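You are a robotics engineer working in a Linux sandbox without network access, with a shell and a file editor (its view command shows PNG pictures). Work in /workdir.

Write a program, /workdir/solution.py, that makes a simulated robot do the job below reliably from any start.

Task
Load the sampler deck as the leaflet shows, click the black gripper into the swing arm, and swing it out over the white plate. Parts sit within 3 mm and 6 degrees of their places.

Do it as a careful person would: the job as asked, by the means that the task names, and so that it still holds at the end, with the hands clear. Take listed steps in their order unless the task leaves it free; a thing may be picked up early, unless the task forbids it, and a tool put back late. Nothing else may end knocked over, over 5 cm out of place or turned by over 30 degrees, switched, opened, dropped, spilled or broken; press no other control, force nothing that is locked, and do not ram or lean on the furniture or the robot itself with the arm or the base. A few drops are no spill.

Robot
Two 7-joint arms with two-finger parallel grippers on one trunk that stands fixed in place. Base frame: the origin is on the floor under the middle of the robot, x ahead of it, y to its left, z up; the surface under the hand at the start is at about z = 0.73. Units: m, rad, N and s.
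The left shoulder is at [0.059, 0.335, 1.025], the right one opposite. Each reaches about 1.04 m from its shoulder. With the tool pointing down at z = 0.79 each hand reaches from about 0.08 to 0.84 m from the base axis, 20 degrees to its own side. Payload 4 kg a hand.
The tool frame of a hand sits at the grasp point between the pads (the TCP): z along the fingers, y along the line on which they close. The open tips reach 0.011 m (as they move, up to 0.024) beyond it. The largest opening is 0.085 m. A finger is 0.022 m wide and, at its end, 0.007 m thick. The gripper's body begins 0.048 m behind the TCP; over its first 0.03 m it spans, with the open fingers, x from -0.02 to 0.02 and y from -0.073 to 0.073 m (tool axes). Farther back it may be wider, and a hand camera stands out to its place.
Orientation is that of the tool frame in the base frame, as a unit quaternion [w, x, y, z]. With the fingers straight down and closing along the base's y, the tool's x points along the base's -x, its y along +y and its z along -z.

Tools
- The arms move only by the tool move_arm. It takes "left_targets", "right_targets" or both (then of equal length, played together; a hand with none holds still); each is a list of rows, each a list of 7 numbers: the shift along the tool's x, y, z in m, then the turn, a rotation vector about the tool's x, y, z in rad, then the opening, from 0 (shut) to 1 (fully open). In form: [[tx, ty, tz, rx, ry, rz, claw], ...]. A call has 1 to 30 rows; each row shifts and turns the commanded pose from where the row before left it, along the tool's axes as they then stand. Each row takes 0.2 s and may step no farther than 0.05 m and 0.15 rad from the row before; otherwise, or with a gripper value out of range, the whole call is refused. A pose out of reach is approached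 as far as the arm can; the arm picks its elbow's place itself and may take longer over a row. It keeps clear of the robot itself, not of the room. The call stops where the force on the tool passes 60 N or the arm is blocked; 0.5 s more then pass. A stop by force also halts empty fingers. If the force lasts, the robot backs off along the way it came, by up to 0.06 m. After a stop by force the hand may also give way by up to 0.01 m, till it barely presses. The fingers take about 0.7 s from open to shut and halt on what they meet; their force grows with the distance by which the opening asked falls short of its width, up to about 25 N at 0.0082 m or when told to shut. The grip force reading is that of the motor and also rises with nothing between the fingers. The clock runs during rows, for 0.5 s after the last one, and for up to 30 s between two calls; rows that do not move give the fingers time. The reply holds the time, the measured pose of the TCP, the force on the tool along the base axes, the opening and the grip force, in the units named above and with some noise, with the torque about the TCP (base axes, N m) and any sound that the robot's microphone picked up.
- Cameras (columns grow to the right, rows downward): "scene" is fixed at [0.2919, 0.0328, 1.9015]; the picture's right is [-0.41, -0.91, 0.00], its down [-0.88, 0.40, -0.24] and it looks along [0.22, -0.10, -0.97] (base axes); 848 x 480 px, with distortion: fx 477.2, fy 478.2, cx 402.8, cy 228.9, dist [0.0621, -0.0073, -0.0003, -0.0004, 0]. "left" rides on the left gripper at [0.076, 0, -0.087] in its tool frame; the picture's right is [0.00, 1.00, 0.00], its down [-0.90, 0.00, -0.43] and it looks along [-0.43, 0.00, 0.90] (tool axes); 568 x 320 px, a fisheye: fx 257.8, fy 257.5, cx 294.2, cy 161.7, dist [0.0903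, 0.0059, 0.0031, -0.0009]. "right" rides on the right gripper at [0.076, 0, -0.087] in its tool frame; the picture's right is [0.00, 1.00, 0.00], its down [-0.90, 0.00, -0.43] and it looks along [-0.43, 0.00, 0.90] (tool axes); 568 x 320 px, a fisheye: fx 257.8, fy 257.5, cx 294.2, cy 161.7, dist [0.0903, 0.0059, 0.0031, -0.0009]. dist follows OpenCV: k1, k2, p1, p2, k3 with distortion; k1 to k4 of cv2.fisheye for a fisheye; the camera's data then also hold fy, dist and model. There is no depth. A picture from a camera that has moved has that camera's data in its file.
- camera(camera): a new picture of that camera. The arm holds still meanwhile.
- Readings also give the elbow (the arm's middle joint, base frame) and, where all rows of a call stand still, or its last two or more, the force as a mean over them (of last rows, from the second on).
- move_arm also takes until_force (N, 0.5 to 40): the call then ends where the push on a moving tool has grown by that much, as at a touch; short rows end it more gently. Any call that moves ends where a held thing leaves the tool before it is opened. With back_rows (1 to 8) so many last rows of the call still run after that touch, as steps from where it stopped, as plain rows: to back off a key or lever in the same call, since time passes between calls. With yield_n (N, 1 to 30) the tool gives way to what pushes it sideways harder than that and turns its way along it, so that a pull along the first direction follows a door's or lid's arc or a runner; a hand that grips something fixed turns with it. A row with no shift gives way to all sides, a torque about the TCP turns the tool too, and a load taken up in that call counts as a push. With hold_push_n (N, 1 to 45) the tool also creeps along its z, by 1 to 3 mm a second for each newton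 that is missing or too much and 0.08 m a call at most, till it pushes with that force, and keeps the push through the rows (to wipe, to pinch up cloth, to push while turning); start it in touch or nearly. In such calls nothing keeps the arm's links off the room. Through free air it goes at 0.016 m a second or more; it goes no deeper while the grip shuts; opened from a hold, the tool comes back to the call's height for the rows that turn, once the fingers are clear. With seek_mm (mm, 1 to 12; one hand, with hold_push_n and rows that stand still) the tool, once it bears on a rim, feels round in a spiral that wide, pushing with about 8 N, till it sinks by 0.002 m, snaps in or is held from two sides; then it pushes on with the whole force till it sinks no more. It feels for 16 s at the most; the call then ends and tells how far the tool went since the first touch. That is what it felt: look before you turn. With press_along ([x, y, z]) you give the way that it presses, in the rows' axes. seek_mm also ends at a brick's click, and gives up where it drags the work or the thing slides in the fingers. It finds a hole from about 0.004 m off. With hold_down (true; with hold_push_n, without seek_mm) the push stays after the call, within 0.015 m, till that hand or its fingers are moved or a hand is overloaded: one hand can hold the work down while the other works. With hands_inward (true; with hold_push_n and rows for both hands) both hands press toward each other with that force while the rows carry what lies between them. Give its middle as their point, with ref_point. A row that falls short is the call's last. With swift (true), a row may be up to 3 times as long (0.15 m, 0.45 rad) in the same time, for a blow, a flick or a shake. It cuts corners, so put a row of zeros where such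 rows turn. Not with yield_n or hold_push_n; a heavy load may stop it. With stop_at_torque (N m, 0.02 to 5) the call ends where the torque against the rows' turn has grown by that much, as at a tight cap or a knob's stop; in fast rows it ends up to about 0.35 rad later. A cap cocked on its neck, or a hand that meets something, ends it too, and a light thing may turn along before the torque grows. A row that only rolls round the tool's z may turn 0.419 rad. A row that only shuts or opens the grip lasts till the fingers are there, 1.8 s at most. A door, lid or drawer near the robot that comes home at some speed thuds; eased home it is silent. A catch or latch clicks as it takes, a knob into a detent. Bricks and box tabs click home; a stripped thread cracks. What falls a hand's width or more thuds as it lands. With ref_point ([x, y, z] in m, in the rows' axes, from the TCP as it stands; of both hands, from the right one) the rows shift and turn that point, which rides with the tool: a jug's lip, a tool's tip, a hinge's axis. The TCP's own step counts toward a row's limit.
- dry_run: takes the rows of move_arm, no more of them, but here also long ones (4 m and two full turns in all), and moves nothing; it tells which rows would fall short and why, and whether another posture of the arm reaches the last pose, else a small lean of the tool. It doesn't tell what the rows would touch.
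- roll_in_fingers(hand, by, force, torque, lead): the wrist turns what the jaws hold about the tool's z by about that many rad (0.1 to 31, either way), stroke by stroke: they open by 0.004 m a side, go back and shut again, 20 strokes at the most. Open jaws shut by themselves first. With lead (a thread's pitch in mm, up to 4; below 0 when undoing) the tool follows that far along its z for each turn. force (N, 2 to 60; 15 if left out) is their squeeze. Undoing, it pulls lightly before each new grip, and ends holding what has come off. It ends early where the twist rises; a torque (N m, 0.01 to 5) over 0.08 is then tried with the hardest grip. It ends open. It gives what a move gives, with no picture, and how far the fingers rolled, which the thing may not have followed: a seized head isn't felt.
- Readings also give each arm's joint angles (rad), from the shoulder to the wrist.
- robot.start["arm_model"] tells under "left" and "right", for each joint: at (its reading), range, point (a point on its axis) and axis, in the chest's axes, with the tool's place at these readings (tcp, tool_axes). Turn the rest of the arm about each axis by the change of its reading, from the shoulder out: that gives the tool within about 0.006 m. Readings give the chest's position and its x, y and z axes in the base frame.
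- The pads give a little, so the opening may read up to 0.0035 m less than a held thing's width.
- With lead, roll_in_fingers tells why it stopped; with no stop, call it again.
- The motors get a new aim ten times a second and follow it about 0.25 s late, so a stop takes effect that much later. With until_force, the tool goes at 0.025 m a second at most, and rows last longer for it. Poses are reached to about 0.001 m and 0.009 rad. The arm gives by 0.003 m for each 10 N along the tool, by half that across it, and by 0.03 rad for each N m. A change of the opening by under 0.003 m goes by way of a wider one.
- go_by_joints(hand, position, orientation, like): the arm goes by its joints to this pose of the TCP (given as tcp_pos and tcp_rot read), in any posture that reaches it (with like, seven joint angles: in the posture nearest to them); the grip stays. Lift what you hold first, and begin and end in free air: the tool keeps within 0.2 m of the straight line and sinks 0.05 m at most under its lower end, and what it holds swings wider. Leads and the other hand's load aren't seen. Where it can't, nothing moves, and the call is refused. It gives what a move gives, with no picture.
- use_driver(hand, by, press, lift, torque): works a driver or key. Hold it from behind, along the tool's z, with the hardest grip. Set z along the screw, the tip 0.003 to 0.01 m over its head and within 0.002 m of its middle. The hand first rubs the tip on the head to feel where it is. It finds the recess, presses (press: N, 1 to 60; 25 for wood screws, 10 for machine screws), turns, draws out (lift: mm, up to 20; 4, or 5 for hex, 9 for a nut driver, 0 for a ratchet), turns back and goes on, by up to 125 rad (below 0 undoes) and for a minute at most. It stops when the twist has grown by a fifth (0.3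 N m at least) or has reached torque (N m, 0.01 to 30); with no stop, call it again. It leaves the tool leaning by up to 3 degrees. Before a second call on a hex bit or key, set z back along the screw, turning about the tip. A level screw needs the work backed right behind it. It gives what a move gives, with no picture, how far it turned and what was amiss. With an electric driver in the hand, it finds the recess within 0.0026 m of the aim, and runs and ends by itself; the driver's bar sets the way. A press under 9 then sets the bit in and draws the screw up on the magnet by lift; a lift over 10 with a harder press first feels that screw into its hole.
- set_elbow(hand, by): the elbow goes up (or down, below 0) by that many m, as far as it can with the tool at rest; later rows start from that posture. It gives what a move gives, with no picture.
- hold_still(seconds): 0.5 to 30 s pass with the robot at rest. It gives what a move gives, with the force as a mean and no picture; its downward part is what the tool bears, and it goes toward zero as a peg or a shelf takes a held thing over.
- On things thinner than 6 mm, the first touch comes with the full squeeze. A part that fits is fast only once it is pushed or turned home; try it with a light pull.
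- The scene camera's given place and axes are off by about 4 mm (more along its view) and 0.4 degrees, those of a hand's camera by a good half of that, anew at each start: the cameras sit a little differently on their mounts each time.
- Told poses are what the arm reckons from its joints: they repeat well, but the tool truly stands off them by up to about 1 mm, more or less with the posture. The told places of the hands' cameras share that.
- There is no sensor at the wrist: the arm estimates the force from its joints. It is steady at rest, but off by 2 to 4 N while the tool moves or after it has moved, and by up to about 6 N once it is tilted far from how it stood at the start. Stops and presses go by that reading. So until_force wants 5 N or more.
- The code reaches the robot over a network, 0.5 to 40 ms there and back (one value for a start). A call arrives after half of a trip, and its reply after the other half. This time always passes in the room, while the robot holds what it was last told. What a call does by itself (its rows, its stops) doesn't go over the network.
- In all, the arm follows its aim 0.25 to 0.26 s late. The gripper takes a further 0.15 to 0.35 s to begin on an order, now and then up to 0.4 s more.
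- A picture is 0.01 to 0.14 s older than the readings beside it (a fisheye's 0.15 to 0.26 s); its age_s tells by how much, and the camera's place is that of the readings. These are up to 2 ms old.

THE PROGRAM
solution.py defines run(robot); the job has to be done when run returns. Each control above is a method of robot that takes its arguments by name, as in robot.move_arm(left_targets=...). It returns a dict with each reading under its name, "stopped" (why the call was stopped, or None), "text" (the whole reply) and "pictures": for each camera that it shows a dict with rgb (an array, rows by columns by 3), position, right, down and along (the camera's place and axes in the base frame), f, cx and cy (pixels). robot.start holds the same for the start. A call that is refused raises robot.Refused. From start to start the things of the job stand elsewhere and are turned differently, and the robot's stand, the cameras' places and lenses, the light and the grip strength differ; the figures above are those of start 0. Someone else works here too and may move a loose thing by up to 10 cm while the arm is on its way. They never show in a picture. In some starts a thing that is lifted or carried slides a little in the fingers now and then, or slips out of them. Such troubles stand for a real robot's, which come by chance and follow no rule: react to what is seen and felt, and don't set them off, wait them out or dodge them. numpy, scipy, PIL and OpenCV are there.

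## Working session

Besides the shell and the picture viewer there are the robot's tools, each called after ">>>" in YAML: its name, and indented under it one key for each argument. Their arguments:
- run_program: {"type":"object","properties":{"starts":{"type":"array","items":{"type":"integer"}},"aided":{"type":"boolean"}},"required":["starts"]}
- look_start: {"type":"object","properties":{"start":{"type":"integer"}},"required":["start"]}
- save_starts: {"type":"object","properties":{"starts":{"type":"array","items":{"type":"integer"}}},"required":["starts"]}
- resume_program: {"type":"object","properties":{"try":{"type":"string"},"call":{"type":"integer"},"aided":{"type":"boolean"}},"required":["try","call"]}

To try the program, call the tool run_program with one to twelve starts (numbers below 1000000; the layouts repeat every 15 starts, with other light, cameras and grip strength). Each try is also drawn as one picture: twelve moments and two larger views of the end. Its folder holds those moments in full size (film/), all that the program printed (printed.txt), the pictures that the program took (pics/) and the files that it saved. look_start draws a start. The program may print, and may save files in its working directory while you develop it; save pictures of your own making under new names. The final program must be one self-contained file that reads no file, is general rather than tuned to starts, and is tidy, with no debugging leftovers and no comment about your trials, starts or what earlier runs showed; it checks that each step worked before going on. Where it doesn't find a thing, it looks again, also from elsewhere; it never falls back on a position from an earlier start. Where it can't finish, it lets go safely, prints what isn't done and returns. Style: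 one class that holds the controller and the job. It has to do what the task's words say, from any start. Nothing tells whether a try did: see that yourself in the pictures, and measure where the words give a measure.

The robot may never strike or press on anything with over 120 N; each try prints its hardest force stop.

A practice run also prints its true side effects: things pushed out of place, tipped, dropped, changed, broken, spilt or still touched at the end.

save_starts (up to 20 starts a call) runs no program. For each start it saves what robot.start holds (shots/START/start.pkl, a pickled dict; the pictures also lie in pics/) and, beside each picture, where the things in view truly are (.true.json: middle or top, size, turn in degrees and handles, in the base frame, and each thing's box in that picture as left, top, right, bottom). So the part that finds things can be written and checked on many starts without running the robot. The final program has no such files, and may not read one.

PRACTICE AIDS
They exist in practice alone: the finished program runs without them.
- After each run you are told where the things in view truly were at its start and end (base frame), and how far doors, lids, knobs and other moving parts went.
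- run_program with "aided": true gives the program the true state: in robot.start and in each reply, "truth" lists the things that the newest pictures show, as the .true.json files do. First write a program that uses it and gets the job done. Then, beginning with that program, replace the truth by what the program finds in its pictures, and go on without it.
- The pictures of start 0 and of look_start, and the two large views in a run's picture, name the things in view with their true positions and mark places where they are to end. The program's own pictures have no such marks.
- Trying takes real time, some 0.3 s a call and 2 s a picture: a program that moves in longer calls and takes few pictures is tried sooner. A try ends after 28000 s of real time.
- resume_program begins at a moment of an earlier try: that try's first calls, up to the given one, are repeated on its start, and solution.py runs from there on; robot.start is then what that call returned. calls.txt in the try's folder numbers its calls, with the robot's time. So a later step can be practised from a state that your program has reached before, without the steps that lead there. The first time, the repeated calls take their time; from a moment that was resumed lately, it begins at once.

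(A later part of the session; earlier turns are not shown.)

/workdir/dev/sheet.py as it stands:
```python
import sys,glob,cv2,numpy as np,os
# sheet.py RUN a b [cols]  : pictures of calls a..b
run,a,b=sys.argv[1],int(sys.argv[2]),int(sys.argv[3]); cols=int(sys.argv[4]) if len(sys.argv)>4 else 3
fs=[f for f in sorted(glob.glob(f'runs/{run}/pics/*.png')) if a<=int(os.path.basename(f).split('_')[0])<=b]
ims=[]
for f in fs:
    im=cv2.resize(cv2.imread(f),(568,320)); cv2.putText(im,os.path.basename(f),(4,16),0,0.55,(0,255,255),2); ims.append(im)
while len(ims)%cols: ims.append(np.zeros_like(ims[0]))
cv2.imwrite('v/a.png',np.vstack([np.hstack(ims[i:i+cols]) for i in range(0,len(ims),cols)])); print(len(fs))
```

>>> run_program:
  starts: [112,113,114,115,116,117,118,119,120,121,122,123]

```text
start 112: the program ran to its end; ended at 586 s after 283 calls; force stops 0; side effects: none; picture: runs/039_start112/film.png
truly, at the start (base frame, m): tip rack middle [0.455, 0.331, 0.757], turned -176.0 degrees; tube block middle [0.432, 0.156, 0.745], turned -11.0 degrees; blue trough middle [0.606, 0.302, 0.751], turned -99.0 degrees; orange trough middle [0.621, 0.399, 0.751], turned 117.0 degrees; assay plate middle [0.35, -0.29, 0.739], turned -45.0 degrees; plate cover middle [0.631, -0.243, 0.741], turned -85.0 degrees; dye vial middle [0.682, -0.407, 0.761], turned -31.0 degrees; waste cup middle [0.603, -0.401, 0.757], turned 96.0 degrees; red cryo tube middle [0.714, 0.127, 0.762], turned -174.0 degrees; yellow cryo tube middle [0.65, 0.214, 0.762], turned -110.0 degrees; green cryo tube middle [0.504, 0.215, 0.762], turned -125.0 degrees; purple cryo tube middle [0.605, 0.225, 0.762], turned 42.0 degrees; plate gripper middle [0.775, -0.324, 0.782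], turned -151.0 degrees; swing arm middle [0.655, -0.15, 0.849], turned to 0.0 degrees (shut 0.0, open 90.0); deck leaflet middle [0.856, -0.036, 0.863], turned -93.0 degrees; roller middle [0.495, -0.451, 0.742], turned -90.0 degrees
truly, at the end (base frame, m): tip rack middle [0.545, 0.125, 0.769], turned -90.0 degrees; tube block middle [0.545, 0.056, 0.757], turned 90.0 degrees; blue trough middle [0.545, 0.0, 0.763], turned -90.0 degrees; orange trough middle [0.545, -0.052, 0.763], turned 90.0 degrees; assay plate middle [0.545, -0.125, 0.751], turned -90.0 degrees; plate cover middle [0.545, -0.125, 0.763], turned -90.0 degrees; dye vial middle [0.647, 0.03, 0.773], turned 133.0 degrees; waste cup middle [0.648, 0.115, 0.77], turned 127.0 degrees; red cryo tube middle [0.505, 0.056, 0.778], turned -174.0 degrees; yellow cryo tube middle [0.531, 0.056, 0.778], turned -34.0 degrees; green cryo tube middle [0.559, 0.055, 0.778], turned -126.0 degrees; purple cryo tube middle [0.586, 0.056, 0.778], turned -34.0 degrees; plate gripper middle [0.56, -0.125, 0.832], turned 0.0 degrees; roller middle [0.495, -0.535, 0.742], turned -90.0 degrees; roller middle [0.495, -0.493, 0.742], turned -90.0 degrees; roller middle [0.495, -0.451, 0.742], turned -90.0 degrees
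truly, parts that move: swing arm turns from 0 (shut) to 90 (open) degrees: 0 at the start, 0 to 90 on the way, 90 at the end
Setback with the waste cup: it is not where it was.
Setback with the assay plate: stopped in row 20 (right hand): the held thing left the tool; the commanded pose is now the measured one.
The deck is loaded and the gripper is swung out over the plate.

start 113: the program ran to its end; ended at 513 s after 251 calls; force stops 0; side effects: none; picture: runs/039_start113/film.png
truly, at the start (base frame, m): tip rack middle [0.723, 0.379, 0.757], turned -101.0 degrees; tube block middle [0.459, 0.171, 0.745], turned -7.0 degrees; blue trough middle [0.392, 0.007, 0.751], turned -113.0 degrees; orange trough middle [0.533, 0.298, 0.751], turned 147.0 degrees; assay plate middle [0.548, -0.398, 0.739], turned -119.0 degrees; plate cover middle [0.619, -0.292, 0.741], turned -79.0 degrees; dye vial middle [0.699, -0.377, 0.761], turned 149.0 degrees; waste cup middle [0.871, -0.341, 0.757], turned 152.0 degrees; red cryo tube middle [0.318, 0.218, 0.762], turned -137.0 degrees; yellow cryo tube middle [0.714, -0.081, 0.762], turned -178.0 degrees; green cryo tube middle [0.882, 0.231, 0.762], turned 98.0 degrees; purple cryo tube middle [0.651, 0.152, 0.762], turned 7.0 degrees; plate gripper middle [0.391, -0.169, 0.782], turned 36.0 degrees; swing arm middle [0.655, -0.2, 0.849], turned to 0.0 degrees (shut 0.0, open 90.0); deck leaflet middle [0.844, -0.068, 0.863], turned -90.0 degrees; roller middle [0.495, -0.501, 0.742], turned -90.0 degrees
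truly, at the end (base frame, m): tip rack middle [0.545, 0.075, 0.769], turned -90.0 degrees; tube block middle [0.545, 0.006, 0.757], turned 90.0 degrees; blue trough middle [0.545, -0.05, 0.763], turned -90.0 degrees; orange trough middle [0.545, -0.102, 0.763], turned -90.0 degrees; assay plate middle [0.545, -0.175, 0.751], turned -90.0 degrees; plate cover middle [0.545, -0.174, 0.763], turned -90.0 degrees; dye vial middle [0.646, -0.019, 0.773], turned -121.0 degrees; waste cup middle [0.646, 0.065, 0.77], turned 122.0 degrees; red cryo tube middle [0.505, 0.006, 0.778], turned -1.0 degrees; yellow cryo tube middle [0.532, 0.006, 0.778], turned 152.0 degrees; green cryo tube middle [0.558, 0.006, 0.778], turned 98.0 degrees; purple cryo tube middle [0.586, 0.006, 0.778], turned -113.0 degrees; plate gripper middle [0.56, -0.175, 0.832], turned 0.0 degrees; green fitting middle [0.398, 0.53, 0.736], turned 0.0 degrees; blue fitting middle [0.361, 0.518, 0.736], turned 0.0 degrees; roller middle [0.495, -0.543, 0.742], turned -90.0 degrees
truly, parts that move: swing arm turns from 0 (shut) to 90 (open) degrees: 0 at the start, 0 to 90 on the way, 90 at the end
The deck is loaded and the gripper is swung out over the plate.

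start 114: the program ran to its end; ended at 585 s after 281 calls; force stops 0; side effects: none; picture: runs/039_start114/film.png
truly, at the start (base frame, m): tip rack middle [0.368, 0.121, 0.757], turned -71.0 degrees; tube block middle [0.616, 0.373, 0.745], turned 177.0 degrees; blue trough middle [0.448, 0.299, 0.751], turned 19.0 degrees; orange trough middle [0.786, 0.457, 0.751], turned 138.0 degrees; assay plate middle [0.583, -0.295, 0.739], turned -74.0 degrees; plate cover middle [0.647, -0.199, 0.741], turned -85.0 degrees; dye vial middle [0.367, -0.298, 0.761], turned 27.0 degrees; waste cup middle [0.824, -0.259, 0.757], turned -82.0 degrees; red cryo tube middle [0.696, 0.14, 0.762], turned 127.0 degrees; yellow cryo tube middle [0.528, 0.281, 0.762], turned 143.0 degrees; green cryo tube middle [0.859, 0.286, 0.762], turned 169.0 degrees; purple cryo tube middle [0.634, 0.233, 0.762], turned 41.0 degrees; plate gripper middle [0.38, -0.122, 0.782], turned -73.0 degrees; swing arm middle [0.655, -0.1, 0.849], turned to 0.0 degrees (shut 0.0, open 90.0); roller middle [0.495, -0.401, 0.742], turned -90.0 degrees; cryo tube stand middle [0.74, 0.325, 0.742], turned -90.0 degrees
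truly, at the end (base frame, m): tip rack middle [0.545, 0.175, 0.769], turned 90.0 degrees; tube block middle [0.545, 0.106, 0.757], turned -90.0 degrees; blue trough middle [0.545, 0.05, 0.763], turned 90.0 degrees; orange trough middle [0.545, -0.002, 0.763], turned 90.0 degrees; assay plate middle [0.545, -0.074, 0.751], turned 90.0 degrees; plate cover middle [0.546, -0.074, 0.763], turned -90.0 degrees; dye vial middle [0.647, 0.081, 0.773], turned -49.0 degrees; waste cup middle [0.647, 0.165, 0.77], turned -112.0 degrees; red cryo tube middle [0.505, 0.106, 0.778], turned 157.0 degrees; yellow cryo tube middle [0.532, 0.106, 0.778], turned -127.0 degrees; green cryo tube middle [0.558, 0.106, 0.778], turned -161.0 degrees; purple cryo tube middle [0.586, 0.106, 0.778], turned 71.0 degrees; plate gripper middle [0.56, -0.075, 0.832], turned 0.0 degrees; green fitting middle [0.398, 0.63, 0.736], turned 0.0 degrees; blue fitting middle [0.361, 0.618, 0.736], turned 0.0 degrees; roller middle [0.495, -0.485, 0.742], turned -90.0 degrees
truly, parts that move: swing arm turns from 0 (shut) to 90 (open) degrees: 0 at the start, 0 to 90 on the way, 90 at the end
Setback with the green tube: the fingers met something.
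The deck is loaded and the gripper is swung out over the plate.

start 115: the program ran to its end; ended at 673 s after 328 calls; force stops 0; side effects: none; picture: runs/039_start115/film.png
truly, at the start (base frame, m): tip rack middle [0.5, 0.181, 0.757], turned 40.0 degrees; tube block middle [0.407, -0.03, 0.745], turned -2.0 degrees; blue trough middle [0.752, 0.263, 0.751], turned 89.0 degrees; orange trough middle [0.603, 0.103, 0.751], turned -178.0 degrees; assay plate middle [0.752, -0.493, 0.739], turned -105.0 degrees; plate cover middle [0.901, -0.474, 0.741], turned 10.0 degrees; dye vial middle [0.521, -0.49, 0.761], turned -151.0 degrees; waste cup middle [0.689, -0.39, 0.757], turned -14.0 degrees; red cryo tube middle [0.479, -0.062, 0.762], turned -52.0 degrees; yellow cryo tube middle [0.965, 0.161, 0.762], turned -171.0 degrees; green cryo tube middle [0.717, 0.204, 0.762], turned -75.0 degrees; purple cryo tube middle [0.759, 0.154, 0.762], turned 122.0 degrees; plate gripper middle [0.47, -0.143, 0.782], turned 105.0 degrees; blue fitting middle [0.461, 0.418, 0.736], turned 0.0 degrees; green fitting middle [0.498, 0.43, 0.736], turned 0.0 degrees; yellow fitting middle [0.424, 0.43, 0.736], turned 0.0 degrees
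truly, at the end (base frame, m): tip rack middle [0.645, -0.025, 0.769], turned 90.0 degrees; tube block middle [0.645, -0.094, 0.757], turned 90.0 degrees; blue trough middle [0.645, -0.15, 0.763], turned 90.0 degrees; orange trough middle [0.645, -0.201, 0.763], turned 90.0 degrees; assay plate middle [0.645, -0.275, 0.751], turned -90.0 degrees; plate cover middle [0.645, -0.275, 0.763], turned 90.0 degrees; dye vial middle [0.747, -0.12, 0.773], turned -46.0 degrees; waste cup middle [0.748, -0.034, 0.77], turned 15.0 degrees; red cryo tube middle [0.605, -0.093, 0.778], turned -112.0 degrees; yellow cryo tube middle [0.633, -0.094, 0.778], turned 101.0 degrees; green cryo tube middle [0.659, -0.094, 0.778], turned -120.0 degrees; purple cryo tube middle [0.687, -0.094, 0.778], turned 153.0 degrees; plate gripper middle [0.66, -0.275, 0.832], turned 0.0 degrees; yellow fitting middle [0.424, 0.43, 0.736], turned 0.0 degrees; red fitting middle [0.35, 0.43, 0.736], turned 0.0 degrees; white fitting middle [0.387, 0.418, 0.736], turned 0.0 degrees
truly, parts that move: swing arm turns from 0 (shut) to 90 (open) degrees: 0 at the start, 0 to 90 on the way, 90 at the end
Setback with the purple tube: stopped in row 3 (left hand): the held thing left the tool; the commanded pose is now the measured one.
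Setback with the yellow tube: stopped in row 8 (left hand): the held thing left the tool; the commanded pose is now the measured one.
The deck is loaded and the gripper is swung out over the plate.

start 116: the program ran to its end; ended at 528 s after 257 calls; force stops 0; side effects: none; picture: runs/039_start116/film.png
truly, at the start (base frame, m): tip rack middle [0.623, 0.186, 0.757], turned -41.0 degrees; tube block middle [0.491, 0.152, 0.745], turned -87.0 degrees; blue trough middle [0.291, -0.05, 0.751], turned 1.0 degrees; orange trough middle [0.551, 0.321, 0.751], turned -99.0 degrees; assay plate middle [0.393, -0.173, 0.739], turned -6.0 degrees; plate cover middle [0.567, -0.372, 0.741], turned -96.0 degrees; dye vial middle [0.871, -0.453, 0.761], turned -68.0 degrees; waste cup middle [0.746, -0.532, 0.757], turned 160.0 degrees; red cryo tube middle [0.813, 0.17, 0.762], turned 152.0 degrees; yellow cryo tube middle [0.708, -0.101, 0.762], turned -106.0 degrees; green cryo tube middle [0.806, 0.248, 0.762], turned -3.0 degrees; purple cryo tube middle [0.714, -0.051, 0.762], turned -123.0 degrees; plate gripper middle [0.646, -0.46, 0.782], turned -94.0 degrees; swing arm middle [0.655, -0.25, 0.849], turned to 0.0 degrees (shut 0.0, open 90.0); roller middle [0.495, -0.551, 0.742], turned -90.0 degrees; deck leaflet middle [0.851, -0.16, 0.863], turned -87.0 degrees
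truly, at the end (base frame, m): tip rack middle [0.545, 0.025, 0.769], turned 90.0 degrees; tube block middle [0.545, -0.044, 0.757], turned -90.0 degrees; blue trough middle [0.545, -0.099, 0.763], turned -90.0 degrees; orange trough middle [0.545, -0.152, 0.763], turned -90.0 degrees; assay plate middle [0.545, -0.225, 0.751], turned -90.0 degrees; plate cover middle [0.545, -0.225, 0.763], turned -90.0 degrees; dye vial middle [0.647, -0.069, 0.773], turned -8.0 degrees; waste cup middle [0.647, 0.015, 0.77], turned -170.0 degrees; red cryo tube middle [0.505, -0.044, 0.778], turned 167.0 degrees; yellow cryo tube middle [0.532, -0.044, 0.778], turned -121.0 degrees; green cryo tube middle [0.559, -0.044, 0.778], turned -2.0 degrees; purple cryo tube middle [0.586, -0.044, 0.778], turned -48.0 degrees; plate gripper middle [0.56, -0.225, 0.832], turned 0.0 degrees; roller middle [0.495, -0.551, 0.742], turned -90.0 degrees; green fitting middle [0.398, 0.48, 0.736], turned 0.0 degrees; roller middle [0.495, -0.593, 0.742], turned -90.0 degrees
truly, parts that move: swing arm turns from 0 (shut) to 90 (open) degrees: 0 at the start, 0 to 90 on the way, 90 at the end
The deck is loaded and the gripper is swung out over the plate.

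start 117: the program ran to its end; ended at 555 s after 280 calls; force stops 0; side effects: none; picture: runs/039_start117/film.png
truly, at the start (base frame, m): tip rack middle [0.37, 0.151, 0.757], turned 28.0 degrees; tube block middle [0.363, -0.05, 0.745], turned 38.0 degrees; blue trough middle [0.558, 0.055, 0.751], turned -93.0 degrees; orange trough middle [0.54, 0.221, 0.751], turned -108.0 degrees; assay plate middle [0.39, -0.263, 0.739], turned 110.0 degrees; plate cover middle [0.635, -0.412, 0.741], turned -97.0 degrees; dye vial middle [0.728, -0.292, 0.761], turned 32.0 degrees; waste cup middle [0.755, -0.524, 0.757], turned 32.0 degrees; red cryo tube middle [0.648, 0.221, 0.762], turned -179.0 degrees; yellow cryo tube middle [0.721, 0.269, 0.762], turned 141.0 degrees; green cryo tube middle [0.464, 0.111, 0.762], turned 174.0 degrees; purple cryo tube middle [0.681, 0.084, 0.762], turned 138.0 degrees; plate gripper middle [0.597, -0.518, 0.782], turned -139.0 degrees; swing arm middle [0.655, -0.3, 0.849], turned to 0.0 degrees (shut 0.0, open 90.0)
truly, at the end (base frame, m): tip rack middle [0.545, -0.025, 0.769], turned 90.0 degrees; tube block middle [0.545, -0.094, 0.757], turned 90.0 degrees; blue trough middle [0.545, -0.15, 0.763], turned -90.0 degrees; orange trough middle [0.545, -0.202, 0.763], turned -90.0 degrees; assay plate middle [0.545, -0.274, 0.751], turned -90.0 degrees; plate cover middle [0.546, -0.275, 0.763], turned -90.0 degrees; dye vial middle [0.647, -0.12, 0.773], turned 77.0 degrees; waste cup middle [0.647, -0.034, 0.77], turned 16.0 degrees; red cryo tube middle [0.506, -0.094, 0.778], turned -119.0 degrees; yellow cryo tube middle [0.533, -0.093, 0.778], turned 141.0 degrees; green cryo tube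 middle [0.56, -0.094, 0.778], turned -126.0 degrees; purple cryo tube middle [0.586, -0.093, 0.778], turned 78.0 degrees; plate gripper middle [0.56, -0.275, 0.832], turned 0.0 degrees; roller middle [0.495, -0.601, 0.742], turned -90.0 degrees; roller middle [0.495, -0.643, 0.742], turned -90.0 degrees; green fitting middle [0.398, 0.43, 0.736], turned 0.0 degrees
truly, parts that move: swing arm turns from 0 (shut) to 90 (open) degrees: 0 at the start, 0 to 90 on the way, 89.9 at the end
The deck is loaded and the gripper is swung out over the plate.

start 118: the program ran to its end; ended at 592 s after 299 calls; force stops 0; side effects: none; picture: runs/039_start118/film.png
truly, at the start (base frame, m): tip rack middle [0.417, 0.267, 0.757], turned -141.0 degrees; tube block middle [0.373, -0.079, 0.745], turned -36.0 degrees; blue trough middle [0.393, 0.139, 0.751], turned 125.0 degrees; orange trough middle [0.742, 0.365, 0.751], turned 57.0 degrees; assay plate middle [0.386, -0.344, 0.739], turned 100.0 degrees; plate cover middle [0.568, -0.386, 0.741], turned -107.0 degrees; dye vial middle [0.552, -0.294, 0.761], turned -40.0 degrees; waste cup middle [0.835, -0.378, 0.757], turned -91.0 degrees; red cryo tube middle [0.594, 0.242, 0.762], turned 149.0 degrees; yellow cryo tube middle [0.545, 0.278, 0.762], turned 96.0 degrees; green cryo tube middle [0.55, 0.169, 0.762], turned 162.0 degrees; purple cryo tube middle [0.856, 0.217, 0.762], turned -124.0 degrees; plate gripper middle [0.46, -0.211, 0.782], turned 49.0 degrees; swing arm middle [0.655, -0.2, 0.849], turned to 0.0 degrees (shut 0.0, open 90.0); green fitting middle [0.398, 0.53, 0.736], turned 0.0 degrees; blue fitting middle [0.361, 0.518, 0.736], turned 0.0 degrees
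truly, at the end (base frame, m): tip rack middle [0.545, 0.075, 0.769], turned -90.0 degrees; tube block middle [0.545, 0.006, 0.757], turned -90.0 degrees; blue trough middle [0.545, -0.05, 0.763], turned -90.0 degrees; orange trough middle [0.545, -0.102, 0.763], turned 90.0 degrees; assay plate middle [0.545, -0.175, 0.751], turned -90.0 degrees; plate cover middle [0.546, -0.176, 0.763], turned 90.0 degrees; dye vial middle [0.647, -0.02, 0.773], turned 20.0 degrees; waste cup middle [0.647, 0.064, 0.77], turned -111.0 degrees; red cryo tube middle [0.505, 0.006, 0.778], turned -166.0 degrees; yellow cryo tube middle [0.532, 0.006, 0.778], turned 96.0 degrees; green cryo tube middle [0.558, 0.006, 0.778], turned -168.0 degrees; purple cryo tube middle [0.586, 0.005, 0.778], turned 146.0 degrees; plate gripper middle [0.56, -0.175, 0.832], turned 0.0 degrees; green fitting middle [0.398, 0.53, 0.736], turned 0.0 degrees; blue fitting middle [0.361, 0.518, 0.736], turned 0.0 degrees; roller middle [0.495, -0.543, 0.742], turned -90.0 degrees
truly, parts that move: swing arm turns from 0 (shut) to 90 (open) degrees: 0 at the start, 0 to 90 on the way, 90 at the end
Setback with the plate cover: it jams.
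The deck is loaded and the gripper is swung out over the plate.

start 119: the program ran to its end; ended at 512 s after 250 calls; force stops 0; side effects: none; picture: runs/039_start119/film.png
truly, at the start (base frame, m): tip rack middle [0.543, 0.124, 0.757], turned 95.0 degrees; tube block middle [0.373, 0.007, 0.745], turned -169.0 degrees; blue trough middle [0.632, 0.287, 0.751], turned -122.0 degrees; orange trough middle [0.363, 0.232, 0.751], turned 74.0 degrees; assay plate middle [0.528, -0.501, 0.739], turned -137.0 degrees; plate cover middle [0.591, -0.39, 0.741], turned -86.0 degrees; dye vial middle [0.717, -0.313, 0.761], turned 160.0 degrees; waste cup middle [0.715, -0.496, 0.757], turned -168.0 degrees; red cryo tube middle [0.3, 0.031, 0.762], turned 140.0 degrees; yellow cryo tube middle [0.629, 0.15, 0.762], turned 3.0 degrees; green cryo tube middle [0.516, 0.222, 0.762], turned 167.0 degrees; purple cryo tube middle [0.439, -0.06, 0.762], turned -172.0 degrees; plate gripper middle [0.383, -0.147, 0.782], turned 109.0 degrees; swing arm middle [0.655, -0.3, 0.849], turned to 0.0 degrees (shut 0.0, open 90.0); cryo tube stand middle [0.74, 0.125, 0.742], turned -90.0 degrees; green fitting middle [0.398, 0.43, 0.736], turned 0.0 degrees
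truly, at the end (base frame, m): tip rack middle [0.545, -0.025, 0.769], turned 90.0 degrees; tube block middle [0.545, -0.094, 0.757], turned 90.0 degrees; blue trough middle [0.545, -0.15, 0.763], turned -90.0 degrees; orange trough middle [0.545, -0.202, 0.763], turned -90.0 degrees; assay plate middle [0.545, -0.275, 0.751], turned -90.0 degrees; plate cover middle [0.546, -0.276, 0.763], turned -90.0 degrees; dye vial middle [0.648, -0.12, 0.773], turned -65.0 degrees; waste cup middle [0.647, -0.035, 0.77], turned 148.0 degrees; red cryo tube middle [0.505, -0.094, 0.778], turned -130.0 degrees; yellow cryo tube middle [0.531, -0.094, 0.778], turned 108.0 degrees; green cryo tube middle [0.558, -0.094, 0.778], turned -87.0 degrees; purple cryo tube middle [0.585, -0.093, 0.778], turned 173.0 degrees; plate gripper middle [0.56, -0.275, 0.832], turned 0.0 degrees; roller middle [0.495, -0.601, 0.742], turned -90.0 degrees; roller middle [0.495, -0.643, 0.742], turned -90.0 degrees; green fitting middle [0.398, 0.43, 0.736], turned 0.0 degrees
truly, parts that move: swing arm turns from 0 (shut) to 90 (open) degrees: 0 at the start, 0 to 90 on the way, 90 at the end
The deck is loaded and the gripper is swung out over the plate.

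start 120: the program ran to its end; ended at 504 s after 248 calls; force stops 0; side effects: none; picture: runs/039_start120/film.png
truly, at the start (base frame, m): tip rack middle [0.479, 0.198, 0.757], turned 39.0 degrees; tube block middle [0.406, -0.036, 0.745], turned -43.0 degrees; blue trough middle [0.559, 0.398, 0.751], turned -135.0 degrees; orange trough middle [0.64, 0.258, 0.751], turned -64.0 degrees; assay plate middle [0.498, -0.441, 0.739], turned -98.0 degrees; plate cover middle [0.681, -0.322, 0.741], turned -118.0 degrees; dye vial middle [0.721, -0.433, 0.761], turned 23.0 degrees; waste cup middle [0.928, -0.39, 0.757], turned 35.0 degrees; red cryo tube middle [0.885, 0.189, 0.762], turned 45.0 degrees; yellow cryo tube middle [0.837, 0.199, 0.762], turned 163.0 degrees; green cryo tube middle [0.629, 0.152, 0.762], turned -175.0 degrees; purple cryo tube middle [0.669, 0.18, 0.762], turned 117.0 degrees; plate gripper middle [0.463, -0.205, 0.782], turned 50.0 degrees; swing arm middle [0.705, -0.2, 0.849], turned to 0.0 degrees (shut 0.0, open 90.0); roller middle [0.545, -0.501, 0.742], turned -90.0 degrees; roller middle [0.545, -0.543, 0.742], turned -90.0 degrees
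truly, at the end (base frame, m): tip rack middle [0.595, 0.075, 0.769], turned 90.0 degrees; tube block middle [0.595, 0.007, 0.757], turned 90.0 degrees; blue trough middle [0.595, -0.05, 0.763], turned 90.0 degrees; orange trough middle [0.595, -0.102, 0.763], turned -90.0 degrees; assay plate middle [0.595, -0.174, 0.751], turned -90.0 degrees; plate cover middle [0.596, -0.174, 0.763], turned -90.0 degrees; dye vial middle [0.698, -0.02, 0.773], turned 68.0 degrees; waste cup middle [0.697, 0.065, 0.77], turned 25.0 degrees; red cryo tube middle [0.555, 0.006, 0.778], turned 60.0 degrees; yellow cryo tube middle [0.582, 0.006, 0.778], turned 178.0 degrees; green cryo tube middle [0.61, 0.007, 0.778], turned -82.0 degrees; purple cryo tube middle [0.636, 0.006, 0.778], turned 21.0 degrees; plate gripper middle [0.61, -0.175, 0.832], turned 0.0 degrees; blue fitting middle [0.411, 0.518, 0.736], turned 0.0 degrees; yellow fitting middle [0.374, 0.53, 0.736], turned 0.0 degrees; green fitting middle [0.448, 0.53, 0.736], turned 0.0 degrees
truly, parts that move: swing arm turns from 0 (shut) to 90 (open) degrees: 0 at the start, 0 to 90 on the way, 90 at the end
The deck is loaded and the gripper is swung out over the plate.

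start 121: the program ran to its end; ended at 507 s after 246 calls; force stops 0; side effects: none; picture: runs/039_start121/film.png
truly, at the start (base frame, m): tip rack middle [0.568, 0.345, 0.757], turned -164.0 degrees; tube block middle [0.638, 0.2, 0.745], turned 90.0 degrees; blue trough middle [0.66, 0.336, 0.751], turned -174.0 degrees; orange trough middle [0.391, 0.046, 0.751], turned 6.0 degrees; assay plate middle [0.667, -0.288, 0.739], turned -89.0 degrees; plate cover middle [0.428, -0.356, 0.741], turned 142.0 degrees; dye vial middle [0.445, -0.114, 0.761], turned 0.0 degrees; waste cup middle [0.785, -0.314, 0.757], turned -101.0 degrees; red cryo tube middle [0.732, 0.382, 0.762], turned 159.0 degrees; yellow cryo tube middle [0.829, 0.223, 0.762], turned -14.0 degrees; green cryo tube middle [0.716, -0.073, 0.762], turned 163.0 degrees; purple cryo tube middle [0.716, 0.091, 0.762], turned -14.0 degrees; plate gripper middle [0.349, -0.14, 0.782], turned -140.0 degrees; swing arm middle [0.655, -0.15, 0.849], turned to 0.0 degrees (shut 0.0, open 90.0); cryo tube stand middle [0.74, 0.275, 0.742], turned -90.0 degrees; yellow fitting middle [0.324, 0.58, 0.736], turned 0.0 degrees
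truly, at the end (base frame, m): tip rack middle [0.545, 0.125, 0.769], turned -90.0 degrees; tube block middle [0.545, 0.056, 0.757], turned 90.0 degrees; blue trough middle [0.545, 0.0, 0.763], turned -90.0 degrees; orange trough middle [0.545, -0.052, 0.763], turned 90.0 degrees; assay plate middle [0.545, -0.125, 0.751], turned -90.0 degrees; plate cover middle [0.545, -0.125, 0.763], turned -90.0 degrees; dye vial middle [0.648, 0.029, 0.773], turned -141.0 degrees; waste cup middle [0.647, 0.115, 0.77], turned -58.0 degrees; red cryo tube middle [0.504, 0.057, 0.778], turned 160.0 degrees; yellow cryo tube middle [0.532, 0.056, 0.778], turned 31.0 degrees; green cryo tube middle [0.559, 0.056, 0.778], turned 163.0 degrees; purple cryo tube middle [0.586, 0.056, 0.778], turned -90.0 degrees; plate gripper middle [0.56, -0.125, 0.832], turned 0.0 degrees; green fitting middle [0.398, 0.58, 0.736], turned 0.0 degrees; blue fitting middle [0.361, 0.568, 0.736], turned 0.0 degrees; roller middle [0.495, -0.535, 0.742], turned -90.0 degrees
truly, parts that move: swing arm turns from 0 (shut) to 90 (open) degrees: 0 at the start, 0 to 90 on the way, 90 at the end
The deck is loaded and the gripper is swung out over the plate.

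start 122: the program ran to its end; ended at 1325 s after 518 calls; force stops 0; side effects: none; picture: runs/039_start122/film.png
truly, at the start (base frame, m): tip rack middle [0.372, -0.025, 0.757], turned -58.0 degrees; tube block middle [0.45, 0.284, 0.745], turned -14.0 degrees; blue trough middle [0.624, 0.201, 0.751], turned 94.0 degrees; orange trough middle [0.359, 0.107, 0.751], turned 99.0 degrees; assay plate middle [0.569, -0.402, 0.739], turned -155.0 degrees; plate cover middle [0.718, -0.366, 0.741], turned 117.0 degrees; dye vial middle [0.601, -0.27, 0.761], turned -124.0 degrees; waste cup middle [0.878, -0.356, 0.757], turned -150.0 degrees; red cryo tube middle [0.619, 0.264, 0.762], turned -170.0 degrees; yellow cryo tube middle [0.669, 0.288, 0.762], turned 115.0 degrees; green cryo tube middle [0.797, 0.356, 0.762], turned -89.0 degrees; purple cryo tube middle [0.447, 0.149, 0.762], turned 66.0 degrees; plate gripper middle [0.468, -0.243, 0.782], turned -142.0 degrees; swing arm middle [0.655, -0.2, 0.849], turned to 0.0 degrees (shut 0.0, open 90.0); cryo tube stand middle [0.74, 0.225, 0.742], turned -90.0 degrees; deck leaflet middle [0.844, -0.068, 0.863], turned -90.0 degrees
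truly, at the end (base frame, m): tip rack middle [0.545, 0.075, 0.769], turned 90.0 degrees; tube block middle [0.545, 0.007, 0.757], turned 90.0 degrees; blue trough middle [0.545, -0.05, 0.763], turned -90.0 degrees; orange trough middle [0.545, -0.102, 0.763], turned 90.0 degrees; assay plate middle [0.545, -0.175, 0.751], turned -90.0 degrees; plate cover middle [0.546, -0.174, 0.763], turned 90.0 degrees; dye vial middle [0.647, -0.02, 0.773], turned -154.0 degrees; waste cup middle [0.647, 0.065, 0.77], turned -165.0 degrees; red cryo tube middle [0.504, 0.007, 0.778], turned -65.0 degrees; yellow cryo tube middle [0.532, 0.007, 0.778], turned 115.0 degrees; green cryo tube middle [0.559, 0.007, 0.778], turned -90.0 degrees; purple cryo tube middle [0.585, 0.007, 0.778], turned -9.0 degrees; plate gripper middle [0.686, -0.277, 0.76], turned 114.0 degrees; green fitting middle [0.398, 0.53, 0.736], turned 0.0 degrees; blue fitting middle [0.361, 0.518, 0.736], turned 0.0 degrees; roller middle [0.495, -0.543, 0.742], turned -90.0 degrees
truly, parts that move: swing arm turns from 0 (shut) to 90 (open) degrees: 0 at the start, 0 to 0 on the way, 0 at the end
Setback with the black gripper: stopped in row 28 (right hand): the held thing left the tool; the commanded pose is now the measured one.
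Setback with the black gripper: it can't be gripped.
Setback with the black gripper: it can't be gripped.
Setback with the black gripper: it can't be gripped.
Setback with the black gripper: it can't be gripped.
Setback with the black gripper: it can't be gripped.
Setback with the black gripper: it can't be gripped.
Setback with the black gripper: it can't be gripped.
Setback with the black gripper: it can't be gripped.
Setback with the black gripper: it can't be gripped.
Setback with the black gripper: it can't be gripped.
Setback with the black gripper: it can't be gripped.
Stopped: the black gripper would not go to its place. Not done: black gripper, swinging the arm out.

start 123: the program ran to its end; ended at 828 s after 441 calls; force stops 0; side effects: none; picture: runs/039_start123/film.png
truly, at the start (base frame, m): tip rack middle [0.593, 0.283, 0.757], turned 85.0 degrees; tube block middle [0.651, 0.162, 0.745], turned 85.0 degrees; blue trough middle [0.429, 0.201, 0.751], turned 178.0 degrees; orange trough middle [0.699, 0.284, 0.751], turned -148.0 degrees; assay plate middle [0.632, -0.296, 0.739], turned -106.0 degrees; plate cover middle [0.822, -0.362, 0.741], turned -64.0 degrees; dye vial middle [0.645, -0.416, 0.761], turned -13.0 degrees; waste cup middle [0.836, -0.457, 0.757], turned 95.0 degrees; red cryo tube middle [0.457, 0.339, 0.762], turned 52.0 degrees; yellow cryo tube middle [0.93, 0.173, 0.762], turned -180.0 degrees; green cryo tube middle [0.435, 0.094, 0.762], turned 50.0 degrees; purple cryo tube middle [0.51, 0.319, 0.762], turned 100.0 degrees; plate gripper middle [0.428, -0.054, 0.782], turned -101.0 degrees; swing arm middle [0.705, -0.2, 0.849], turned to 0.0 degrees (shut 0.0, open 90.0); blue fitting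 middle [0.411, 0.518, 0.736], turned 0.0 degrees; green fitting middle [0.448, 0.53, 0.736], turned 0.0 degrees
truly, at the end (base frame, m): tip rack middle [0.595, 0.075, 0.769], turned 90.0 degrees; tube block middle [0.595, 0.006, 0.757], turned 90.0 degrees; blue trough middle [0.595, -0.05, 0.763], turned -90.0 degrees; orange trough middle [0.595, -0.102, 0.763], turned 90.0 degrees; assay plate middle [0.595, -0.175, 0.751], turned 90.0 degrees; plate cover middle [0.594, -0.175, 0.763], turned 90.0 degrees; dye vial middle [0.698, -0.019, 0.773], turned 107.0 degrees; waste cup middle [0.697, 0.066, 0.77], turned 125.0 degrees; red cryo tube middle [0.554, 0.006, 0.778], turned 168.0 degrees; yellow cryo tube middle [0.581, 0.006, 0.778], turned -149.0 degrees; green cryo tube middle [0.608, 0.007, 0.778], turned -10.0 degrees; purple cryo tube middle [0.635, 0.006, 0.778], turned 55.0 degrees; plate gripper middle [0.61, -0.175, 0.832], turned 0.0 degrees; blue fitting middle [0.411, 0.518, 0.736], turned 0.0 degrees; yellow fitting middle [0.374, 0.53, 0.736], turned 0.0 degrees; green fitting middle [0.448, 0.53, 0.736], turned 0.0 degrees
truly, parts that move: swing arm turns from 0 (shut) to 90 (open) degrees: 0 at the start, 0 to 90 on the way, 90 at the end
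Setback with the blue trough: stopped in row 10 (right hand): the held thing left the tool; the commanded pose is now the measured one.
Setback with the assay plate: it jams.
Setback with the plate cover: it jams.
The deck is loaded and the gripper is swung out over the plate.
```

```bash
cd /workdir; ls runs/039_start122/pics/*.png | xargs -n1 basename | tr '\n' ' ' | cut -c1000-1500; python dev/sheet.py 039_start122 245 280 3
```

```text
right.png 260_right.png 262_right.png 264_right.png 268_left.png 269_right.png 271_left.png 272_right.png 274_left.png 275_right.png 277_left.png 278_right.png 280_left.png 281_right.png 283_left.png 284_right.png 288_right.png 291_right.png 293_right.png 297_left.png 298_right.png 300_left.png 301_right.png 303_left.png 304_right.png 306_left.png 307_right.png 309_left.png 310_right.png 312_left.png 313_right.png 317_right.png 319_right.png 321_right.png 324_left.png 325_right.png 327_left.png 3
16
```

View /workdir/v/a.png

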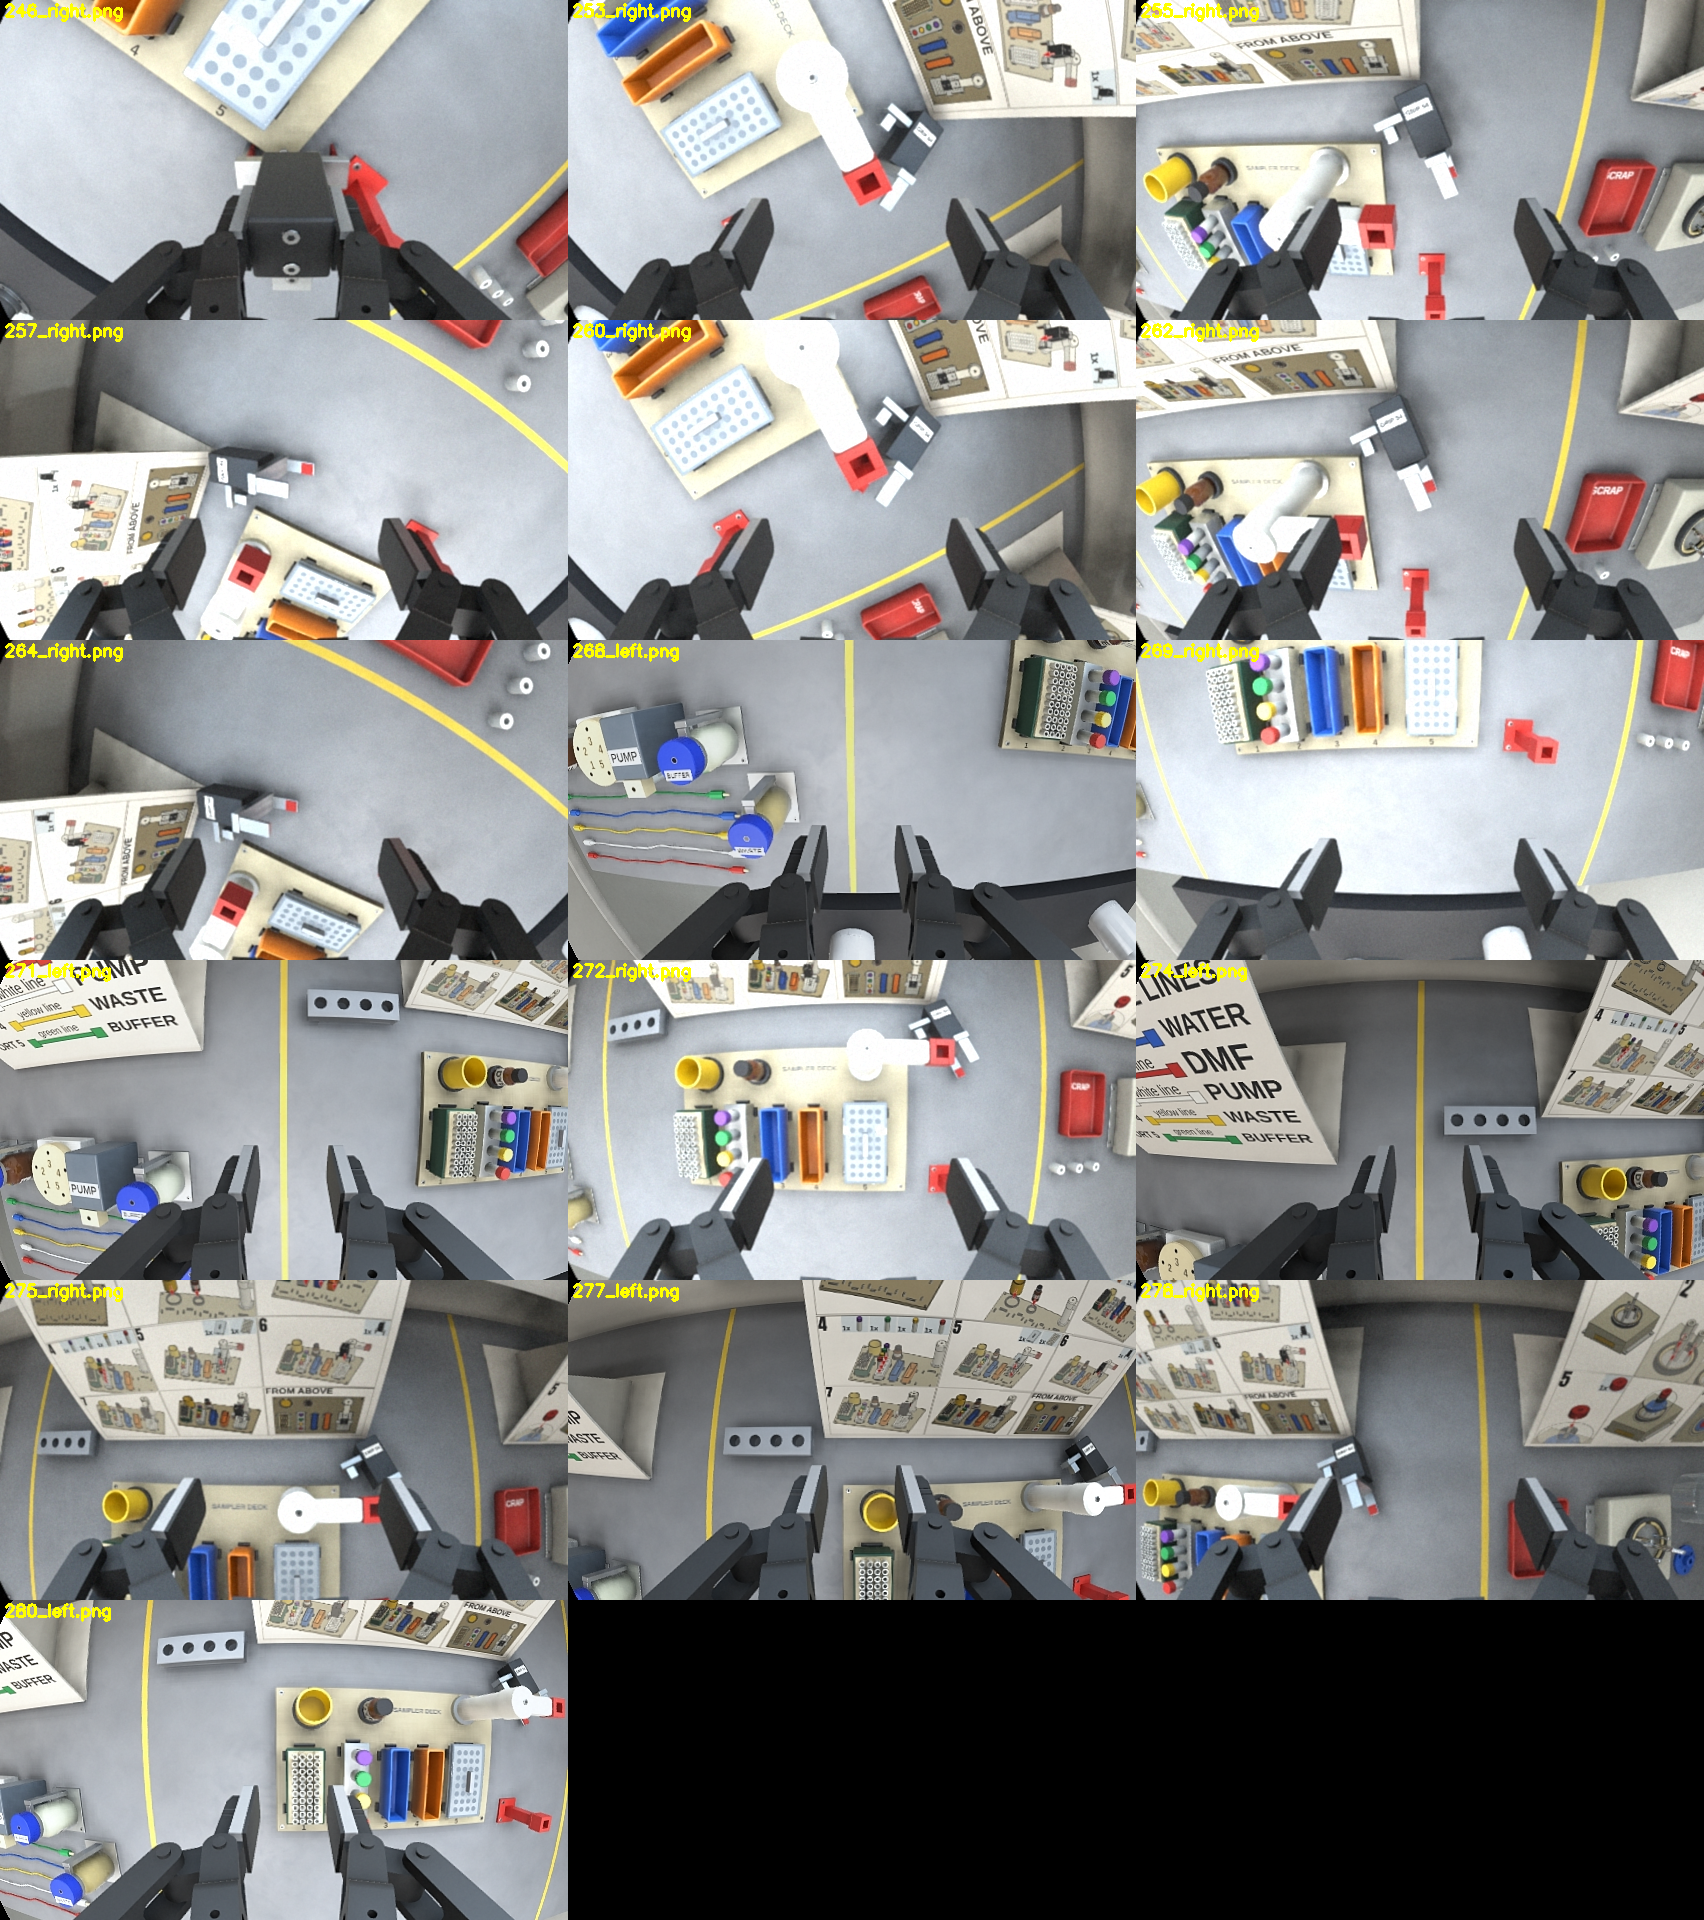

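```bash
cd /workdir && cat dev/lib.py; cat runs/039_start122/pics/255_right.json; echo; cat dev/drop.py; cat dev/both.sh; sed -n 1,60p dev/t33.py
```

```text
import sys,pickle,glob,json,os,time
exec(''.join(open(f).read() for f in sorted(glob.glob('/workdir/src/*.py'))))
np.set_printoptions(precision=4,suppress=True,linewidth=160)
def tool_of(r,h):
    q=r[h+'_tcp_rot']; return frame(r[h+'_tcp_pos'],Rotation.from_quat([*q[1:],q[0]]).as_matrix())
def loadv(f):
    d=pickle.load(open(f,'rb')); r=d['r']; p=d['pic']
    n=os.path.basename(f); h=d.get('hand') or ('left' if n[0] in 'th' else 'right')
    tool=make_view(p).told@inverse(frame([.0758,0,-.0865],[-0.3485,-0.3485,1.5428]))
    v=make_view(p,h,tool,d.get('opening',OPEN)); v.truth={t['name']:t for t in d.get('truth') or []}; v.name=os.path.basename(f)[:-4]
    return v
def save(f,im): cv2.imwrite(f,np.ascontiguousarray(im[:,:,::-1]))
def overlay(v,items,sc=4,box=None,reach=2,size=None,mask=False):
    ms=[m for m in (match_edges(v,s,T,reach) for s,T in items) if m]
    uv=np.concatenate([m.target-m.offset[:,None]*m.across for m in ms]) if ms else np.array([[284,160.]])
    if size:
        c=(uv.min(0)+uv.max(0))/2; sc=min(size/(np.ptp(uv,axis=0).max()+16),10); o=c-size/sc/2; wh=(size,size)
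    else: o=np.zeros(2); wh=(int(v.rgb.shape[1]*sc),int(v.rgb.shape[0]*sc))
    rgb=v.rgb.copy()
    if mask: rgb[~v.clear,0]=200
    im=cv2.warpAffine(rgb,np.float32([[sc,0,-o[0]*sc],[0,sc,-o[1]*sc]]),wh,flags=cv2.INTER_CUBIC)
    for m in ms:
        p=m.target-m.offset[:,None]*m.across
        for a,w,of in zip(p,m.weight,m.offset):
            cv2.circle(im,tuple(((a-o)*sc*16).astype(int)),18,(0,255,0) if w>.3 and abs(of)<.8 else (255,0,255),-1,cv2.LINE_AA,4)
    cv2.putText(im,getattr(v,'name',''),(3,14),0,.5,(255,255,0),1)
    return im
def tile(ims,cols):
    ims=list(ims)
    while len(ims)%cols: ims.append(ims[0]*0)
    return np.vstack([np.hstack(ims[i:i+cols]) for i in range(0,len(ims),cols)])
def rectify(v,T,w,h,res):
    u=(np.arange(int(round(w/res)))+.5)*res-w/2; t=h/2-(np.arange(int(round(h/res)))+.5)*res
    P=apply(T,np.stack([*np.meshgrid(u,t),np.zeros((len(t),len(u)))],-1)); uv=project(v,P).astype(np.float32)
    return cv2.remap(v.rgb,uv[...,0],uv[...,1],cv2.INTER_CUBIC)
def grid(im,res,step=0.01):
    im=im.copy(); h,w=im.shape[:2]; ov=im.copy()
    for i in range(-80,81):
        c=(255,0,255) if i%5==0 else (0,255,255)
        x=int(round(w/2+i*step/res-.5)); y=int(round(h/2+i*step/res-.5))
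        cv2.line(ov,(x,0),(x,h),c,1); cv2.line(ov,(0,y),(w,y),c,1)
    return cv2.addWeighted(im,0.7,ov,0.3,0)
MOUNTS=pickle.load(open('/workdir/dev/mounts.pkl','rb'))
def cal(f,s):
    v=loadv(f); m=MOUNTS[s][1][v.hand]; v.pose=v.told@frame(m[:3],m[3:]); return v
def loadset(s):
    d=pickle.load(open(f'/workdir/set/{s}.pkl','rb')); V=[]
    for i,(p,h,tool,op) in enumerate(d['rec']):
        v=make_view(p,h,tool,op); v.pose=v.told@d['mount'][h]; v.name=f'{s}/{i}'; V.append(v)
    return Record(views=V,truth=d['truth'],deck=d['deck'],mount=d['mount'],s=s)
def mosaic(V,T,w,h,res):
    u=(np.arange(int(round(w/res)))+.5)*res-w/2; t=h/2-(np.arange(int(round(h/res)))+.5)*res
    P=apply(T,np.stack([*np.meshgrid(u,t),np.zeros((len(t),len(u)))],-1)); best=np.zeros(P.shape[:2]); im=np.zeros(P.shape,np.uint8)
    for v in V:
        uv=project(v,P); q=unit(v.pose[:3,3]-P)[...,2]*in_sight(v,uv); m=q>best; best[m]=q[m]; im[m]=lookup(v.rgb,uv)[m]
    return im
TN=lambda n:{'black gripper':'plate gripper'}.get(n,n.replace(' tube',' cryo tube'))
def tpose(n,T):
    t=T[TN(n)]; a=np.radians(t['yaw'])
    if n=='black gripper': return flat(*t['centre'][:2],TABLE,a)@flat(-.0155,0)
    return flat(*t['centre'][:2],TABLE,a+np.pi/2)
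def perr(n,pose,true):
    e=np.linalg.norm((pose-true)[:2,3])*1000
    a=0 if PARTS[n].round else np.degrees(abs(wrap(heading(pose)-heading(true),2*np.pi/len(PARTS[n].turns))))
    return e,a
def balance(d):
    g=apply(d.deck,[(x,y,0) for x in np.arange(-.3,.13,.02) for y in np.arange(-.42,.45,.02) if abs(x)>.12 or abs(y)>.19])
    for h in SIDE:
        w=white_balance([v for v in d.views[:16] if v.hand==h],g)
        for v in d.views:
            if v.hand==h: v.white=w
    return d
def runview(run,n):
    d=pickle.load(open(f'/workdir/runs/{run}/v{n:03}.pkl','rb')); v=Record(**d['view']); v.image=cv2.GaussianBlur(v.rgb.astype(np.float32),(0,0),0.6); v.name=f'{run}/{n}'; v.d=d
    return v
{"position": [0.7835, -0.285, 1.0], "right": [0.0033, -1.0, 0.0043], "down": [-0.9034, -0.0011, 0.4287], "along": [-0.4287, -0.0053, -0.9034], "f": 257.8, "cx": 294.2, "cy": 161.7, "fy": 257.5, "dist": [0.0903, 0.0059, 0.0031, -0.0009], "model": "fisheye", "age_s": 0.228}

_rng=np.random.default_rng(int(abs(1e6*0)))
class Drop(Dev):
    def travel(s,hand,goal,still=SETTLE):
        if s.load and s.load.name not in s.dropped and s.rng.random()<s.chance:
            s.dropped.append(s.load.name); move=s.move
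            def cut(paths,still=0,step=0.047,**kw):
                tr=interpolate([s.station[hand],*paths[hand]]); k=max(1,int(round(len(tr)*s.rng.uniform(*s.span))))
                del s.move
                s.move({hand:tr[:k]}); s.say('DROP',s.load.name,k,len(tr),_mm((s.tool(hand)@inverse(s.load.hold))[:3,3]))
                s.opening[hand]=min(s.load.grip.width+0.014,OPEN); s.move({hand:[]},3); s.opening[hand]=0; s.move({hand:[]},5)
                return False
            s.move=cut
        elif s.load: s.dropped.append(s.load.name)
        super().travel(hand,goal,still)
    def bring(s,name):
        if s.calls>800: raise Unfinished('practice call limit')
        return super().bring(name)
def run(robot):
    d=Drop(robot); d.dropped=[]; d.lost=[]; d.rng=np.random.default_rng(int(abs(robot.start['left_tcp_pos'][0]*1e4))); d.chance=CHANCE; d.span=SPAN
    try: d.run()
    except Exception: print(traceback.format_exc()[-400:]); d.say(traceback.format_exc()[-900:])
#!/bin/bash
cd /workdir; export OMP_NUM_THREADS=1 OPENBLAS_NUM_THREADS=1
python3 $1 0 2 > /tmp/o0 2>&1 & python3 $1 1 2 > /tmp/o1 2>&1; wait; sort -n /tmp/o0 /tmp/o1 > /tmp/o
exec(open('/workdir/dev/lib.py').read())
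A=pickle.load(open('/workdir/dev/astray.pkl','rb'))
idx=range(int(sys.argv[1]),len(A),int(sys.argv[2])) if sys.argv[1]!='=' else [int(x) for x in sys.argv[2:]]
ims=[]
for i in idx:
    a=A[i]; V=[runview(a['run'],k) for k in range(a['n']-2,a['n']+1)]; name=a['name']; t=a['truth']
    L=object.__new__(DeckLoader); L.poses=dict(V[-1].d['poses']); L.seated=list(V[-1].d['seated']); L.strays=[]; L.doubts={n:0 for n in PARTS}
    got=[]; L.log=lambda k,n,*r: got.append(r[0]) if k=='astray' else None
    t0=time.time(); L.find_astray(name,V,a['centre'],(0.17,0.17)); f=got[0]; t0=time.time()-t0
    pickle.dump((name,dict(L.poses,**{name:f.pose}),L.seated,f.merit),open(f'/tmp/ast{i}.pkl','wb')) if f.merit else 0
    pickle.dump((name,t,[],vars(f)),open(f'/tmp/cand{i}.pkl','wb'))
    s='none'; ok='?'
    if f.merit>0:
        c=PARTS[name].model.corners; c=apply(f.pose,(c.min(0)+c.max(0))/2); tilt=np.degrees(np.arccos(np.clip(f.pose[2,2],-1,1)))
        s='m %.2f tilt %3.0f'%(f.merit,tilt)
        if t:
            e=np.linalg.norm(c-t['centre'])*1000; s+=' true %3d err %.0f'%(t['tilt'],e)
            ok=('ok' if f.merit>FOUND else 'WEAK') if e<4.5 and abs(tilt-t['tilt'])<6 else ('WRONG' if f.merit>FOUND else 'MISS')
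        else: s+=' '+str(np.round(c,3))
        if sys.argv[1]=='=': ims+=[overlay(v,[(PARTS[name].model,f.pose)],size=260) for v in V]
    print(i,a['run'][:3]+a['run'][-2:],a['n'],name,ok,s,'%.0fs'%t0,L.strays or '',flush=True)
if ims: save('/workdir/v/a.png',tile(ims,6))
```

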